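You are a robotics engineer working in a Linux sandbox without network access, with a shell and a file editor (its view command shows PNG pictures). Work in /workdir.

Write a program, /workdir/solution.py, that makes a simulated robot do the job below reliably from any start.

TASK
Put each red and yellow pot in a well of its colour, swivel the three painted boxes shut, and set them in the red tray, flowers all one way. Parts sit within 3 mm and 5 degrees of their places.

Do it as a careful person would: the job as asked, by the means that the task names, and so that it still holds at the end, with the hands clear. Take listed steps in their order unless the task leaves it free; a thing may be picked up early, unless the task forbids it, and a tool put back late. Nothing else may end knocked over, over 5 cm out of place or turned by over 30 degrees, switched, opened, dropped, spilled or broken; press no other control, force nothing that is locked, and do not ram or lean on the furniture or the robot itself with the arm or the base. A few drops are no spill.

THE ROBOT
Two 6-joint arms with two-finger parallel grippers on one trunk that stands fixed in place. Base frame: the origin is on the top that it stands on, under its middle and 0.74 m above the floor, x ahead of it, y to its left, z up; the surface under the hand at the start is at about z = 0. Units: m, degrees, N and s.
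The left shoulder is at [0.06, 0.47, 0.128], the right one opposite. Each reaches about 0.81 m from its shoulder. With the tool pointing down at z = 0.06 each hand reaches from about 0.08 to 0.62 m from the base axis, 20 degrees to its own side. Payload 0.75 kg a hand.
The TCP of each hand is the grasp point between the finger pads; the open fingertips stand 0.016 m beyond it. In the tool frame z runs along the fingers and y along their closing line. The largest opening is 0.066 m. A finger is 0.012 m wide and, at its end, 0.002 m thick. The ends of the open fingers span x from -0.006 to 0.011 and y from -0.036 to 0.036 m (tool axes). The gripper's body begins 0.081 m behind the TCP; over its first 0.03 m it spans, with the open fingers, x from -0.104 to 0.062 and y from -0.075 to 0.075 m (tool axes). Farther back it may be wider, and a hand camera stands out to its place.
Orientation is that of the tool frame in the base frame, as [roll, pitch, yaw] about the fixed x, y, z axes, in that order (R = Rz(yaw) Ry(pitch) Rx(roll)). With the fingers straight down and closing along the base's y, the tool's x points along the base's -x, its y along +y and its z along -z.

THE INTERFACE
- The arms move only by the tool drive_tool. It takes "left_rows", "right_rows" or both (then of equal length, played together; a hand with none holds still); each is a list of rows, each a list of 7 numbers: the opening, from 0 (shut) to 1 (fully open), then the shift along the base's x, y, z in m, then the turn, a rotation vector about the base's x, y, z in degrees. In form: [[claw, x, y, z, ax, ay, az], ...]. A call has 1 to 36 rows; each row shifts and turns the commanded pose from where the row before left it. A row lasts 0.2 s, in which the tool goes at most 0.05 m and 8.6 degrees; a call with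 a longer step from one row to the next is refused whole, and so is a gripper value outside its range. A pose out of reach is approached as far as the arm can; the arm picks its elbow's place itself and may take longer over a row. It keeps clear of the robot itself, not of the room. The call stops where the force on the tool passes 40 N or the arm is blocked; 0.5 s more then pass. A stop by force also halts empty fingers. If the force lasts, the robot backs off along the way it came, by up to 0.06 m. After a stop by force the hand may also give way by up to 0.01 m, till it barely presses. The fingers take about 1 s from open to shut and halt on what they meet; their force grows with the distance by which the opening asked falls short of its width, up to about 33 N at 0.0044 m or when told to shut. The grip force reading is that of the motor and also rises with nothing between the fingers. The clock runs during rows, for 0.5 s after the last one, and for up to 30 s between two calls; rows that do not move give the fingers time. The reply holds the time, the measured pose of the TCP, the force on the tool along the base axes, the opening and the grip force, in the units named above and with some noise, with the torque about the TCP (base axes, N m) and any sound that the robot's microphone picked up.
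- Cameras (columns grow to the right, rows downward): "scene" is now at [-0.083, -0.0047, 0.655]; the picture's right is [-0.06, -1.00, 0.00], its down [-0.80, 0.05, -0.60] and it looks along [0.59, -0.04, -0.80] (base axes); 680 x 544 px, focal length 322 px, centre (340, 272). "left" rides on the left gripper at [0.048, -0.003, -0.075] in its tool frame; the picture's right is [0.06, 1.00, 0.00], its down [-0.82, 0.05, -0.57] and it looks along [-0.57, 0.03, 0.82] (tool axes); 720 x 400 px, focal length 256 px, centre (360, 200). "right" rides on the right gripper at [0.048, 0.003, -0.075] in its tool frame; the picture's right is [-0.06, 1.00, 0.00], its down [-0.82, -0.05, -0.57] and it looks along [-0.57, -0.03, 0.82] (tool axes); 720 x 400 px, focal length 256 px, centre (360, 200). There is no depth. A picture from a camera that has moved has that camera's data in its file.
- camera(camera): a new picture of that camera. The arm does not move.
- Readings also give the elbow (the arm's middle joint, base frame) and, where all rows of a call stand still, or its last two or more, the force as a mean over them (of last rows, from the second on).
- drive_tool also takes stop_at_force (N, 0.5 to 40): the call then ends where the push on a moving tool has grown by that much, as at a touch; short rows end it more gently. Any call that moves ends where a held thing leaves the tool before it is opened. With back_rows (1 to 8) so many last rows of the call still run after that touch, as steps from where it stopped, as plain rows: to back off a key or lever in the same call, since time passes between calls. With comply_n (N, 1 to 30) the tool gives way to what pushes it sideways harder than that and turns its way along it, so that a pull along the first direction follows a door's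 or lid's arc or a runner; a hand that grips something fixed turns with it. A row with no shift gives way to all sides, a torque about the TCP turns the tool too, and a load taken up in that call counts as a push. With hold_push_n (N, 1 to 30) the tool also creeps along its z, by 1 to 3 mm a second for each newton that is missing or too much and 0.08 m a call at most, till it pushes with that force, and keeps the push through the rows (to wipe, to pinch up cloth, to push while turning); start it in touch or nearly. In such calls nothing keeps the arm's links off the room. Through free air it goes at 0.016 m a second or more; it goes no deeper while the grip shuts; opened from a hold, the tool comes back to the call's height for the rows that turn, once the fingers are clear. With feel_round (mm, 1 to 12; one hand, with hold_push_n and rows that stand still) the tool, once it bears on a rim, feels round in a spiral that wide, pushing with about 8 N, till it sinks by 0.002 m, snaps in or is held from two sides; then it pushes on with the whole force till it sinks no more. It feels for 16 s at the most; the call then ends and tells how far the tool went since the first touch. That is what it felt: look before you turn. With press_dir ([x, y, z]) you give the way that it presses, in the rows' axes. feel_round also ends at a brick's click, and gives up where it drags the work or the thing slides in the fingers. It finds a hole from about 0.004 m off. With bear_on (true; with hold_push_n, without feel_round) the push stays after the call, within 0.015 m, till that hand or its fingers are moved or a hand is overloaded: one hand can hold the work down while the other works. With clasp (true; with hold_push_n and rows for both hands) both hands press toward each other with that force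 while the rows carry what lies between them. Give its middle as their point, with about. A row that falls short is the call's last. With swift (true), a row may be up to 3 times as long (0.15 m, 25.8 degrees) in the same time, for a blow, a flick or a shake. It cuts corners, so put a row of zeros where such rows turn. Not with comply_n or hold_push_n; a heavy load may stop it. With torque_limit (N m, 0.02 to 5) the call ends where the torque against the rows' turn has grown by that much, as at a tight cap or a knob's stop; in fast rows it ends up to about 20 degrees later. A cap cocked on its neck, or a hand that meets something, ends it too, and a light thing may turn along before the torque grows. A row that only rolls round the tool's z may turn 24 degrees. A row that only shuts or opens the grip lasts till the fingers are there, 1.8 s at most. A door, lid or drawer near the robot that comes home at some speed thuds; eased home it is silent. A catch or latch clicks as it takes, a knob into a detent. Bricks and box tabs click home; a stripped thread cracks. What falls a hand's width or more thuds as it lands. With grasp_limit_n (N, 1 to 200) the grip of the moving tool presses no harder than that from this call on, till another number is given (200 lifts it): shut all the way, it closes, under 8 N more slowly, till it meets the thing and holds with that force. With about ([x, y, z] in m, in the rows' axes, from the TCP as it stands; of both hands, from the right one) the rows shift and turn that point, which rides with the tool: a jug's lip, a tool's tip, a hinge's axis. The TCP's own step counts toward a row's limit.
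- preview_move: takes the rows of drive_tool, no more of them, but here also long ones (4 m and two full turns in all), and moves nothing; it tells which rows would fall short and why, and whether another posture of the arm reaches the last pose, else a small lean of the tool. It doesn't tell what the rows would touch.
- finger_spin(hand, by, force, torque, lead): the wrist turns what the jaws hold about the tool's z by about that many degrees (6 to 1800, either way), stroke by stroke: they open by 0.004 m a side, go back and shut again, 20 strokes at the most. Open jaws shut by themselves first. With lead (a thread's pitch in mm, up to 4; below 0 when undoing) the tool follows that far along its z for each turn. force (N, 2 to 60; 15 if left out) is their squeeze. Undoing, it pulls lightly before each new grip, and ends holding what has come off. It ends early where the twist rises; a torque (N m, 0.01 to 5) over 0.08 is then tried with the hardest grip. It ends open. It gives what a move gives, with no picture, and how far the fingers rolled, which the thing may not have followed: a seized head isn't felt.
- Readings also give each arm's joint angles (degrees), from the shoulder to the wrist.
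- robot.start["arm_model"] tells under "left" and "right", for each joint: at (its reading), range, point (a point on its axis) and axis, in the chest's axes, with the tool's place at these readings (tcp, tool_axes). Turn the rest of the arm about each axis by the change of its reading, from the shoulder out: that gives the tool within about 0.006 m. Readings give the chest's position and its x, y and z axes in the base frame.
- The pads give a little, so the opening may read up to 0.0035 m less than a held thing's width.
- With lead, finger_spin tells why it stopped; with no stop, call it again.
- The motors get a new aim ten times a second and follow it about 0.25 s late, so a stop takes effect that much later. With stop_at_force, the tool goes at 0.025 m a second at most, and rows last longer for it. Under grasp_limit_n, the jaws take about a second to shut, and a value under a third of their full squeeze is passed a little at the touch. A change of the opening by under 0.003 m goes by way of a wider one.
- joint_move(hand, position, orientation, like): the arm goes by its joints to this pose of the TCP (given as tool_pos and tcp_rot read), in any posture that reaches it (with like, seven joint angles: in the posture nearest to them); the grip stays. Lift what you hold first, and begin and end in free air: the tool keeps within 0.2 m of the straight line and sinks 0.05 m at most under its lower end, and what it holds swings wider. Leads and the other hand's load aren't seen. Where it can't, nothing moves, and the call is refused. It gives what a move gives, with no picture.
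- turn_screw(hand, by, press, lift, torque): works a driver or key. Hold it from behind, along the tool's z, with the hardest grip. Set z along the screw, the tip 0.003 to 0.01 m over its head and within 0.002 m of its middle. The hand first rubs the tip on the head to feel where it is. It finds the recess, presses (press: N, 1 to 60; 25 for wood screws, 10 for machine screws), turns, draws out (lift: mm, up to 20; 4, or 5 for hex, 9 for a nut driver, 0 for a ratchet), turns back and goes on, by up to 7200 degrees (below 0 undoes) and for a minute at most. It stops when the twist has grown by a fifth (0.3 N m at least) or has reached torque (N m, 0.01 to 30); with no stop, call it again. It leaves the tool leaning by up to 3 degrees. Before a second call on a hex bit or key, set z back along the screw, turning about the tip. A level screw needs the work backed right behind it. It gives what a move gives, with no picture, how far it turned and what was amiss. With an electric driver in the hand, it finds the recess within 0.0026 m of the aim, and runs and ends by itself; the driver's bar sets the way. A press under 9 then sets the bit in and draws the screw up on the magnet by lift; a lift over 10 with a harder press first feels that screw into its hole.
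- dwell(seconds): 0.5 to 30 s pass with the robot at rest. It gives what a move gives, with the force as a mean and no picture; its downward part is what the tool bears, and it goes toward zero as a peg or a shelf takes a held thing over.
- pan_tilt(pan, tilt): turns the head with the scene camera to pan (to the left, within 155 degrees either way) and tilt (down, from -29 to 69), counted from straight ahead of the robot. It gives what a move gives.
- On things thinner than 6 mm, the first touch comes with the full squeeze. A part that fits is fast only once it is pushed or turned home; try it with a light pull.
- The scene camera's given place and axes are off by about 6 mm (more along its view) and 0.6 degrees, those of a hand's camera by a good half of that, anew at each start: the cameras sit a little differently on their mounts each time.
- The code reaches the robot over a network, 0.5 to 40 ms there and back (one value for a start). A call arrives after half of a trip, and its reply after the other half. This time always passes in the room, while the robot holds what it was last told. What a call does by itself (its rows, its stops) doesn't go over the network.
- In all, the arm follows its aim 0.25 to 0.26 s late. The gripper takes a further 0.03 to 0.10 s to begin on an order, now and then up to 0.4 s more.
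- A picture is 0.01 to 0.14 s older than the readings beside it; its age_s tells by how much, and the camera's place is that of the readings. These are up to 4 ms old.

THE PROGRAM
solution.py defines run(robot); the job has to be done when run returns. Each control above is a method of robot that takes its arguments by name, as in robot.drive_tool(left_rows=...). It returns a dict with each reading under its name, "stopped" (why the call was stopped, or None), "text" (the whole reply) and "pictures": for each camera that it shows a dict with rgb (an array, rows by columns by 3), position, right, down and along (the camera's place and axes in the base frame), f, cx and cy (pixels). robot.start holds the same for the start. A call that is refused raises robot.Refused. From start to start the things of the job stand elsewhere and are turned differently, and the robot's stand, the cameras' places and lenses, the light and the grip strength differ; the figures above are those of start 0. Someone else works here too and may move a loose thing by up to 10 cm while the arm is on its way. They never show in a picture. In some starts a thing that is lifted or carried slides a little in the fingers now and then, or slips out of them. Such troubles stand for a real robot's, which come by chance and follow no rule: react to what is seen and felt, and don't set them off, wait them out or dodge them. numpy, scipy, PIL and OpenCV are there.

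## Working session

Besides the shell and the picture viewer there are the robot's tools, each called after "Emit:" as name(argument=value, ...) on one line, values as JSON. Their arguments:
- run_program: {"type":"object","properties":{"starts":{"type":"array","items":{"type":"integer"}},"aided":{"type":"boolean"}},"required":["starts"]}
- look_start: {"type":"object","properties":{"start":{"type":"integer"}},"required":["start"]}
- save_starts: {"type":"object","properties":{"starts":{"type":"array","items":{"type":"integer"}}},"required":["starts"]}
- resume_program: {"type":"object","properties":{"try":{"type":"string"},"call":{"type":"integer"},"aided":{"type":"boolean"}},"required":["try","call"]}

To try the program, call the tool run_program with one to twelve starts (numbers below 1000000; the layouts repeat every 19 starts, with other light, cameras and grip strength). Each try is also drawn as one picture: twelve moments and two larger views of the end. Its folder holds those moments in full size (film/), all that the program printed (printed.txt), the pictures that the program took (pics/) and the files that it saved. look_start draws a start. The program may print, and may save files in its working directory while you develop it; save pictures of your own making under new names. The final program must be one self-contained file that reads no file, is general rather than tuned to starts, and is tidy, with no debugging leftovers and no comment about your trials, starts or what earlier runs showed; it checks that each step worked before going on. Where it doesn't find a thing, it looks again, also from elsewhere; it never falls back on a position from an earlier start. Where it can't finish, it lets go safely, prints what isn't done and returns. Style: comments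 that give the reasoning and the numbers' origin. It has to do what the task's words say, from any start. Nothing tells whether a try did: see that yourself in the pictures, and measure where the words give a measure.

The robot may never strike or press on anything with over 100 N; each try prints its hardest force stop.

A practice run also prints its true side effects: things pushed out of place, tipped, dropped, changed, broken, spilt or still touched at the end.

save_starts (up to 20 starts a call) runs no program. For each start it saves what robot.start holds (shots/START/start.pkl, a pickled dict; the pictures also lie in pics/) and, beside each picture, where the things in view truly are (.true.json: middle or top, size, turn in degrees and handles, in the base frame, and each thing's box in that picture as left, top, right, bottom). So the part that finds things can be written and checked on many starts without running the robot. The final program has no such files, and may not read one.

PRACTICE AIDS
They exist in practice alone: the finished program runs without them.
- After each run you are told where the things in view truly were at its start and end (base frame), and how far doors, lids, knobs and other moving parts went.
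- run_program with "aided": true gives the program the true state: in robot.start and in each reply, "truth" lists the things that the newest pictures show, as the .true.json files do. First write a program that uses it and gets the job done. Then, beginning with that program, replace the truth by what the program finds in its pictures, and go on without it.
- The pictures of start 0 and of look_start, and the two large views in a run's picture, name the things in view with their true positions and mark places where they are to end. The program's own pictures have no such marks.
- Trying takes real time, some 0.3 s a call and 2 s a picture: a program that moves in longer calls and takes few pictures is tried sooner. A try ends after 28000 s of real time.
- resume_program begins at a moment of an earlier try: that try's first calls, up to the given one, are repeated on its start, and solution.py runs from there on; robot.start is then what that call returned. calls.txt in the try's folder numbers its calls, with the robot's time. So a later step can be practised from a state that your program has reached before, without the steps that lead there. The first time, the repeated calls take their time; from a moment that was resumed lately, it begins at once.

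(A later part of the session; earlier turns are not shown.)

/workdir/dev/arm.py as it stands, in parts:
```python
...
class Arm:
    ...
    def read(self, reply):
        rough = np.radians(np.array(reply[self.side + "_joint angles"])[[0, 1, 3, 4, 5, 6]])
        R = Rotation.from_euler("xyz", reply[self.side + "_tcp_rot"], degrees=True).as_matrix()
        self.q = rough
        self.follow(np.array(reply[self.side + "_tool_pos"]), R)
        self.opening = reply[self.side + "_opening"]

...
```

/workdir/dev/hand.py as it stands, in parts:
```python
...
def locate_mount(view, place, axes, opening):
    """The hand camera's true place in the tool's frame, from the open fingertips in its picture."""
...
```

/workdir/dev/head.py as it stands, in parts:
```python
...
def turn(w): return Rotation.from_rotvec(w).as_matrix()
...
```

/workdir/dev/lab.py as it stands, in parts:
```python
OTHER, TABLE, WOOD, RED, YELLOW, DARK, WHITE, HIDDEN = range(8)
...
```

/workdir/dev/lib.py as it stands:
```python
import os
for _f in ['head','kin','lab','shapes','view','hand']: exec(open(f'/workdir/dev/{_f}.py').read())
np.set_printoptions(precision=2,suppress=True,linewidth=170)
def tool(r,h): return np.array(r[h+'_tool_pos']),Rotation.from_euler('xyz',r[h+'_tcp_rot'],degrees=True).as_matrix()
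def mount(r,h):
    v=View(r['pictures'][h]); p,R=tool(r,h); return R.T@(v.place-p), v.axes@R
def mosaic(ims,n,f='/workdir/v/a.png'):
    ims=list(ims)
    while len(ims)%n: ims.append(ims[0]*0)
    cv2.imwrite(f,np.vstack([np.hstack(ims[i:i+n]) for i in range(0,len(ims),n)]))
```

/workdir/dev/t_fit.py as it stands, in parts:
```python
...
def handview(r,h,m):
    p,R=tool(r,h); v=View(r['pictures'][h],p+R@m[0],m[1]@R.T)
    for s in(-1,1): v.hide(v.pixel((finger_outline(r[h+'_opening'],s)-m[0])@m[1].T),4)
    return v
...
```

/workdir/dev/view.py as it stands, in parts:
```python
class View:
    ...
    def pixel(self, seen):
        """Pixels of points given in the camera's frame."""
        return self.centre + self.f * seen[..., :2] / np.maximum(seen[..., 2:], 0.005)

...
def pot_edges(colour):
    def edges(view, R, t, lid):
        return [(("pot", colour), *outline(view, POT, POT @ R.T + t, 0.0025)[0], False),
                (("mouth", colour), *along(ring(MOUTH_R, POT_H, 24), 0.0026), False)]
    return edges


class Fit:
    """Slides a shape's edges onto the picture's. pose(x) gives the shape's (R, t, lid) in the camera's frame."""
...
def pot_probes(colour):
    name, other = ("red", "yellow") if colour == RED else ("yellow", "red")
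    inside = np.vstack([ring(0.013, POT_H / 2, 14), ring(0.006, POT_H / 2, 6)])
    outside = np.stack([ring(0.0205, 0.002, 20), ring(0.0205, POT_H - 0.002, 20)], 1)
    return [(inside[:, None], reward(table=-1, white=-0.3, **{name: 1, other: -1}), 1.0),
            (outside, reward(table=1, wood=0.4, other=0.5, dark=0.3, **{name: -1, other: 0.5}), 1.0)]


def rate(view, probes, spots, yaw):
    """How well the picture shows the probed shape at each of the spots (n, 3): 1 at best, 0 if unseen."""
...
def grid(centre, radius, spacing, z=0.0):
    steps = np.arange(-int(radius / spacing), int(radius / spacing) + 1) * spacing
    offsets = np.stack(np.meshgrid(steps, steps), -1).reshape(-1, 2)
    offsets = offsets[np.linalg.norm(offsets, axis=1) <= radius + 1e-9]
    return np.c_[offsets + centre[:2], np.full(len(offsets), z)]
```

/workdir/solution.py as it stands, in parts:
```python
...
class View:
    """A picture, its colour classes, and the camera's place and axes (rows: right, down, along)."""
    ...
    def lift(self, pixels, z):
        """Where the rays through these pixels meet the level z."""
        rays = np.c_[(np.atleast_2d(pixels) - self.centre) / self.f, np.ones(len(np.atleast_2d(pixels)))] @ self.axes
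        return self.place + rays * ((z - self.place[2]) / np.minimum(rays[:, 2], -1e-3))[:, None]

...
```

View /workdir/v/a.png

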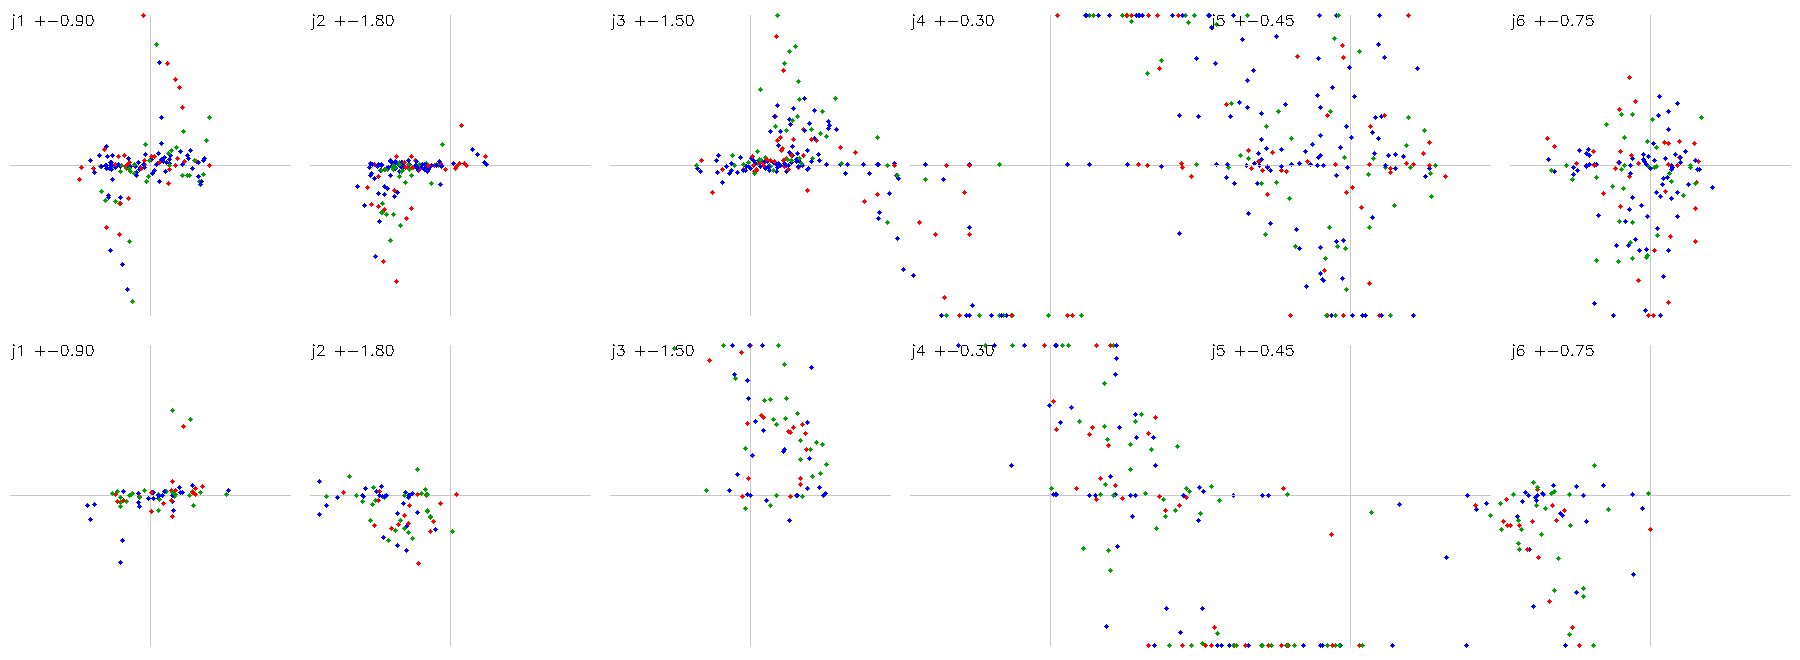

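```bash
cd /workdir/dev; cat > t_sys2.py <<'EOF'
exec(open('lib.py').read())
log=pickle.load(open('../runs/007_start9/log.pkl','rb'))
E=[e for e in log if e[0]==1]
for a,b in list(zip(E,E[1:]))[:36]:
    print(b[2],'daim',np.degrees(b[3]-a[3]),'dq',np.degrees(b[5]-b[4]),'off',np.degrees(b[3]-b[5]))
EOF
python3 t_sys2.py
```

```text
2 daim [ 0.14 -0.86  0.94 -0.52  0.26 -0.05] dq [-0.05 -0.44  0.63 -0.62  0.12 -0.09] off [-0.17  0.69 -0.07  0.51 -0.35 -0.51]
0 daim [-0.1   0.38 -0.02 -0.45 -0.04  0.4 ] dq [ 0.03 -0.03  0.1  -0.04  0.03  0.05] off [-0.3   1.1  -0.19  0.1  -0.42 -0.16]
0 daim [ 0.15 -0.33 -0.28 -0.1   0.08 -0.08] dq [-0.02  0.01  0.03 -0.27  0.28 -0.01] off [-0.13  0.76 -0.51  0.27 -0.62 -0.23]
2 daim [-0.17 -0.44  0.14 -0.28  0.41  0.1 ] dq [-0.04 -0.44 -0.01 -0.34  0.42 -0.01] off [-0.26  0.76 -0.36  0.33 -0.64 -0.12]
2 daim [0. 0. 0. 0. 0. 0.] dq [ 0.   -0.01 -0.01  0.    0.02 -0.  ] off [-0.26  0.77 -0.35  0.33 -0.66 -0.12]
5 daim [-0.19 -1.04 -0.14 -0.45  0.4  -0.01] dq [-0.15 -0.87 -0.04 -0.04  0.24 -0.06] off [-0.29  0.6  -0.45 -0.08 -0.5  -0.06]
0 daim [ 0.31  0.01  0.08  0.15  0.3  -0.25] dq [ 0.04 -0.03 -0.03 -0.24  0.07  0.04] off [-0.03  0.64 -0.34  0.31 -0.27 -0.35]
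0 daim [ 0.04 -0.27  0.16 -0.32 -0.03  0.17] dq [ 0.1  -0.12  0.01 -0.08  0.29 -0.07] off [-0.09  0.49 -0.19  0.06 -0.59 -0.11]
5 daim [-0.3  -0.29  0.09 -0.08  0.26  0.12] dq [ 0.07 -0.21 -0.03 -0.05  0.11  0.08] off [-0.45  0.41 -0.07  0.03 -0.45 -0.07]
0 daim [0. 0. 0. 0. 0. 0.] dq [-0.02 -0.02 -0.    0.    0.02 -0.02] off [-0.44  0.43 -0.07  0.03 -0.47 -0.05]
2 daim [ 0.85  0.67  0.15  0.03  0.33 -0.34] dq [ 0.54  0.    0.05 -0.27  0.29  0.15] off [-0.13  1.1   0.03  0.34 -0.42 -0.54]
2 daim [ 0.19 -0.14  0.04 -0.27  0.04  0.3 ] dq [-0.07  0.01  0.01  0.1   0.02 -0.11] off [ 0.14  0.95  0.05 -0.04 -0.4  -0.13]
0 daim [ 0.2  -0.57 -0.78 -0.12  0.01  0.19] dq [ 0.46 -0.2   0.07 -0.44  0.07  0.23] off [-0.13  0.58 -0.8   0.28 -0.45 -0.18]
0 daim [-0.07 -0.13  0.51 -0.3   0.21 -0.08] dq [-0.08 -0.28 -0.04 -0.11  0.06 -0.05] off [-0.13  0.74 -0.24  0.1  -0.3  -0.21]
2 daim [0. 0. 0. 0. 0. 0.] dq [ 0.09 -0.02  0.03 -0.24  0.02  0.19] off [-0.22  0.76 -0.27  0.34 -0.31 -0.4 ]
5 daim [ 0.59  0.57 -0.68 -0.25  0.11  0.14] dq [ 0.46 -0.04  0.03 -0.38  0.09  0.21] off [-0.08  1.37 -0.99  0.47 -0.29 -0.47]
0 daim [-0.4  -0.3  -0.06 -0.54 -0.12  0.49] dq [-0.    0.01 -0.03 -0.4  -0.12  0.26] off [-0.48  1.07 -1.02  0.34 -0.28 -0.23]
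0 daim [ 0.14 -0.65  0.56 -0.31 -0.04  0.13] dq [-0.05 -0.22 -0.07 -0.01  0.06  0.04] off [-0.29  0.63 -0.39  0.04 -0.39 -0.14]
2 daim [ 0.29  0.04  0.05 -0.05  0.1   0.03] dq [-0.05 -0.11  0.01  0.04 -0.   -0.07] off [ 0.05  0.78 -0.36 -0.05 -0.28 -0.04]
0 daim [0. 0. 0. 0. 0. 0.] dq [-0.02 -0.01  0.01  0.   -0.   -0.02] off [ 0.07  0.79 -0.37 -0.05 -0.28 -0.02]
0 daim [-0.15 -0.31  0.16  0.04 -0.02 -0.09] dq [ 0.01 -0.05  0.03  0.    0.03  0.01] off [-0.1   0.54 -0.24 -0.   -0.33 -0.12]
0 daim [ 0.02  0.14 -0.23 -0.01  0.1   0.03] dq [ 0.03 -0.01 -0.01  0.    0.02  0.03] off [-0.11  0.68 -0.45 -0.02 -0.26 -0.12]
5 daim [-0.25  0.21  0.55  0.08  0.02  0.  ] dq [ 0.04 -0.02  0.21 -0.09  0.    0.09] off [-0.4   0.91 -0.12  0.15 -0.24 -0.2 ]
2 daim [ 0.38  0.24 -0.18 -0.24 -0.24  0.37] dq [-0.05 -0.    0.04 -0.3  -0.14  0.18] off [ 0.02  1.15 -0.33  0.21 -0.34 -0.01]
5 daim [0. 0. 0. 0. 0. 0.] dq [ 0.01 -0.01  0.01 -0.    0.    0.01] off [ 0.01  1.17 -0.35  0.21 -0.34 -0.02]
0 daim [ 0.06 -0.82  0.17 -0.24 -0.01 -0.31] dq [ 0.04 -0.26 -0.05 -0.01  0.09  0.03] off [ 0.03  0.61 -0.13 -0.01 -0.44 -0.36]
0 daim [-0.26 -0.28 -0.35  0.04  0.16  0.09] dq [-0.04 -0.08 -0.04  0.07  0.24 -0.07] off [-0.19  0.4  -0.45 -0.04 -0.52 -0.2 ]
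2 daim [ 0.11  0.14 -0.12  0.03  0.33 -0.04] dq [-0.   -0.04 -0.    0.    0.04 -0.01] off [-0.08  0.59 -0.56 -0.02 -0.24 -0.24]
2 daim [ 0.46 -0.6   0.67  0.01  0.09 -0.08] dq [ 0.22 -0.68  0.03 -0.09  0.08  0.1 ] off [ 0.16  0.68  0.07  0.08 -0.23 -0.42]
2 daim [0. 0. 0. 0. 0. 0.] dq [-0.   -0.02  0.04 -0.   -0.02 -0.  ] off [ 0.16  0.7   0.03  0.08 -0.21 -0.42]
0 daim [-0.06  0.29 -0.22 -0.   -0.02  0.37] dq [ 0.01 -0.01  0.03  0.   -0.03 -0.09] off [ 0.08  1.   -0.21  0.07 -0.2   0.04]
5 daim [-0.26 -0.19 -0.14 -0.08 -0.12 -0.16] dq [ 0.04  0.08 -0.04 -0.25 -0.01  0.24] off [-0.21  0.73 -0.31  0.24 -0.32 -0.36]
0 daim [ 0.31 -0.76 -0.26 -0.28 -0.1  -0.24] dq [ 0.06 -0.51 -0.04 -0.16  0.13 -0.32] off [ 0.04  0.48 -0.53  0.12 -0.54 -0.28]
5 daim [ 0.36 -0.49 -0.38 -0.17  0.06  0.22] dq [ 0.67 -0.35 -0.21 -0.53 -0.05  0.33] off [-0.28  0.34 -0.7   0.48 -0.44 -0.39]
0 daim [0. 0. 0. 0. 0. 0.] dq [ 0.    0.01 -0.05  0.    0.04 -0.  ] off [-0.28  0.32 -0.65  0.48 -0.47 -0.39]
2 daim [ 0.29  0.42  0.54 -0.45  0.2   0.2 ] dq [ 0.08  0.   -0.04 -0.3  -0.07  0.09] off [-0.07  0.74 -0.07  0.33 -0.2  -0.28]
```

```bash
cd /workdir/dev; cat > t_x.py <<'EOF'
exec(open('lib.py').read())
v=View(pickle.load(open('../runs/006_start9/park.pkl','rb')))
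L=lambda u,w,z:v.lift(np.array([u/2-.25,w/2-.25]),z)[0]
print('leaflet foot',L(452,481,0),L(706,481,0))
for z in(.24,.25,.26,.27): print(z,L(420,280,z),L(710,280,z))
print('post',L(1115,575,.025),[L(1187,515,z) for z in(.12,.15,.18,.2)])
print('base plate',[L(*p,.012) for p in((362,755),(335,703),(330,822),(265,703),(998,760),(1030,708))])
print('turret',[L(320,765,z) for z in (.012,.03)],[L(305,775,z) for z in (.06,.08)])
print('pole',L(628,850,.04),L(727,850,.04),L(677,797,.04),L(677,906,.0))
print('table',L(315,403,0),L(0,890,0),L(680,912,0))
log=pickle.load(open('../runs/003_start0/log.pkl','rb'))
for e in log: print(e[0],list(e[1].get('pictures',{})),e[1].get('left_tool_pos'),e[1].get('right_tool_pos'),e[1].get('right_opening'))
EOF
python3 t_x.py | cut -c1-250; ls -l --time-style=full-iso ../runs/005_start*/solution.py ../runs/005_start*/printed.txt ../runs/007_start9/{solution.py,printed.txt} | cut -c30-
```

```text
leaflet foot [0.54 0.38 0.  ] [ 0.54 -0.04  0.  ]
0.24 [0.74 0.4  0.24] [ 0.74 -0.05  0.24]
0.25 [0.72 0.39 0.25] [ 0.72 -0.05  0.25]
0.26 [0.7  0.38 0.26] [ 0.7  -0.04  0.26]
0.27 [0.68 0.37 0.27] [ 0.68 -0.04  0.27]
post [ 0.34 -0.61  0.03] [array([ 0.37, -0.66,  0.12]), array([ 0.34, -0.62,  0.15]), array([ 0.32, -0.59,  0.18]), array([ 0.3 , -0.56,  0.2 ])]
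base plate [array([0.1 , 0.37, 0.01]), array([0.16, 0.42, 0.01]), array([0.03, 0.38, 0.01]), array([0.16, 0.51, 0.01]), array([ 0.09, -0.37,  0.01]), array([ 0.15, -0.43,  0.01])]
turret [array([0.09, 0.41, 0.01]), array([0.08, 0.4 , 0.03])] [array([0.06, 0.39, 0.06]), array([0.06, 0.38, 0.08])]
pole [-0.    0.05  0.04] [-0.   -0.05  0.04] [0.05 0.   0.04] [-0.05  0.    0.  ]
table [0.75 0.7  0.  ] [-0.03  0.7   0.  ] [-0.05 -0.    0.  ]
start ['scene', 'right', 'left'] [0.3447, 0.0739, 0.209] [0.2941, -0.1963, 0.2921] 0.066
a [] [0.2691, 0.1775, 0.1524] [0.2936, -0.1962, 0.2922] 0.066
pic_a ['left'] None None None
b [] [0.2778, 0.179, 0.11] [0.2936, -0.1962, 0.2922] 0.066
pic_b ['left'] None None None
c [] [0.2756, 0.1624, 0.0683] [0.2937, -0.1962, 0.2923] 0.066
c+ [] [0.2762, 0.1603, 0.0599] [0.2937, -0.1961, 0.2923] 0.066
c+ [] [0.2752, 0.1604, 0.0587] [0.2938, -0.1961, 0.2923] 0.066
pic_c ['left'] None None None
c2 [] [0.274, 0.1596, 0.0583] [0.2938, -0.1962, 0.2922] 0.066
pic_c2 ['left'] None None None
c3 [] [0.2739, 0.1597, 0.0582] [0.2938, -0.1962, 0.2922] 0.066
pic_c3 ['left'] None None None
pic_c3s ['scene'] None None None
d [] [0.2725, 0.1658, 0.0581] [0.2938, -0.1963, 0.292] 0.066
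d+ [] [0.275, 0.1597, 0.0646] [0.2938, -0.1963, 0.292] 0.066
d+ [] [0.2762, 0.1581, 0.0649] [0.2938, -0.1963, 0.292] 0.066
pic_d ['left'] None None None
e [] [0.3259, 0.2206, 0.071] [0.2938, -0.1963, 0.2919] 0.066
e+ [] [0.3268, 0.2218, 0.0709] [0.2938, -0.1963, 0.2919] 0.066
e+ [] [0.331, 0.2196, 0.0728] [0.2938, -0.1964, 0.2919] 0.066
pic_e ['left'] None None None
e2 [] [0.2808, 0.1932, 0.0718] [0.2938, -0.1964, 0.2918] 0.066
e2+ [] [0.2788, 0.1917, 0.0718] [0.2938, -0.1964, 0.2918] 0.066
e2+ [] [0.2793, 0.191, 0.0719] [0.2938, -0.1964, 0.2918] 0.066
pic_e2 ['left'] None None None
e3 [] [0.2791, 0.1897, 0.0717] [0.2938, -0.1964, 0.2918] 0.066
e3+ [] [0.2792, 0.1896, 0.0714] [0.2938, -0.1964, 0.2918] 0.066
e3+ [] [0.2796, 0.1887, 0.0698] [0.2938, -0.1964, 0.2917] 0.066
pic_e3 ['left'] None None None
f [] [0.2792, 0.1895, 0.0694] [0.2938, -0.1965, 0.2917] 0.066
pic_f ['left'] None None None
g [] [0.2792, 0.1896, 0.0694] [0.3389, -0.0921, 0.1491] 0.066
pic_g ['right'] None None None
h [] [0.2793, 0.1897, 0.0694] [0.3298, -0.088, 0.0638] 0.066
pic_h ['right'] None None None
h2 [] [0.2794, 0.1899, 0.0694] [0.3257, -0.0874, 0.0594] 0.066
pic_h2 ['right'] None None None
i [] [0.2795, 0.19, 0.0694] [0.2015, -0.2503, 0.0826] 0.066
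pic_i ['right'] None None None
j [] [0.2795, 0.19, 0.0694] [0.2004, -0.2505, 0.0524] 0.066
j+ [] [0.2795, 0.19, 0.0694] [0.2002, -0.2505, 0.0438] 0.066
j+ [] [0.2795, 0.1901, 0.0694] [0.1999, -0.2508, 0.0434] 0.066
pic_j ['right'] None None None
j2 [] [0.2795, 0.1901, 0.0694] [0.191, -0.2514, 0.0306] 0.066
j2+ [] [0.2796, 0.1901, 0.0693] [0.1896, -0.2494, 0.0256] 0.066
pic_j2 ['right'] None None None
k [] [0.2796, 0.1902, 0.0693] [0.1985, -0.2528, 0.1966] 0.066
pic_k ['right'] None None None
l [] [0.2797, 0.1903, 0.0693] [0.2013, -0.1021, 0.2988] 0.066
pic_ls ['scene'] None None None
3 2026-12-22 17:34:03.305009717 +0000 ../runs/005_start16/printed.txt
6 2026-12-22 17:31:54.550353366 +0000 ../runs/005_start16/solution.py
5 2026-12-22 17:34:02.724967960 +0000 ../runs/005_start3/printed.txt
6 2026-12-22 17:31:54.004926611 +0000 ../runs/005_start3/solution.py
7 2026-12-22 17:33:57.666360218 +0000 ../runs/005_start8/printed.txt
6 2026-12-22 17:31:54.100635250 +0000 ../runs/005_start8/solution.py
0 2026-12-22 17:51:56.186603709 +0000 ../runs/007_start9/printed.txt
7 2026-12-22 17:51:55.659502134 +0000 ../runs/007_start9/solution.py
```

```bash
cd /workdir/dev; cat > t_pot.py <<'EOF'
exec(open('t_fit.py').read().split('def dataset')[0])
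log=pickle.load(open('../runs/003_start0/log.pkl','rb')); S=log[0][1]; h='right'
c,A=mount(S,h); M=(locate_mount(View(S['pictures'][h]),c,A,S[h+'_opening'])[0],A)
last=dict(S); ims=[]
for e in log[1:]:
    last={**last,**e[1]}
    if e[0] in('pic_i','pic_j','pic_j2'):
        v=handview(last,h,M); p,R=tool(last,h)
        col=YELLOW if (v.label[:200,300:420]==YELLOW).sum()>(v.label[:200,300:420]==RED).sum() else RED
        sp=grid(p,0.03,0.002); rt=rate(v,pot_probes(col),sp,0); x0=sp[rt.argmax()]
        def pose(x):
            E=turn([x[3],x[4],0]); C=p+[0,0,x[2]]+E@(v.place-p); A=v.axes@E.T
            return A,A@(np.r_[x[:2],0]-C),0
        F=Fit(v,pot_edges(col),pose,np.r_[x0[:2],0,0,0],[.01,.01,.005,.05,.05],(6,4,2.5,2))
        print(e[0],col,rt.max(),F.x*[1000,1000,1000,57,57],F.share,F.sigma*[1000,1000,1000,57,57])
        R,t,_=pose(F.x); u0=v.pixel(R@[0,0,.01]+t); o=np.rint(u0-60).astype(int); Z=5
        im=cv2.resize(cv2.getRectSubPix(v.rgb.astype('u1'),(120,120),tuple(map(float,o+59.5))),None,fx=Z,fy=Z,interpolation=cv2.INTER_CUBIC)[...,::-1].copy()
        for kind,pts,w,ol in pot_edges(col)(v,R,t,0):
            for u in v.pixel(pts@R.T+t): cv2.circle(im,tuple(np.rint((u-o+.5)*Z).astype(int)),2,(255,255,0),-1)
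        ims.append(im)
mosaic(ims,3)
EOF
python3 t_pot.py
```

```text
pic_i 4 1.0 [ 198.13 -254.03    0.23   -0.47   -1.19] 0.9714285714285714 [1.28 1.34 0.59 1.06 1.03]
pic_j 4 1.0 [ 199.58 -254.19    0.12   -0.28   -1.95] 0.9857142857142858 [0.43 0.49 0.37 0.87 0.79]
pic_j2 4 1.0 [ 199.85 -253.81    0.03    0.15   -2.12] 0.9594594594594594 [0.22 0.21 0.35 0.77 0.69]
```

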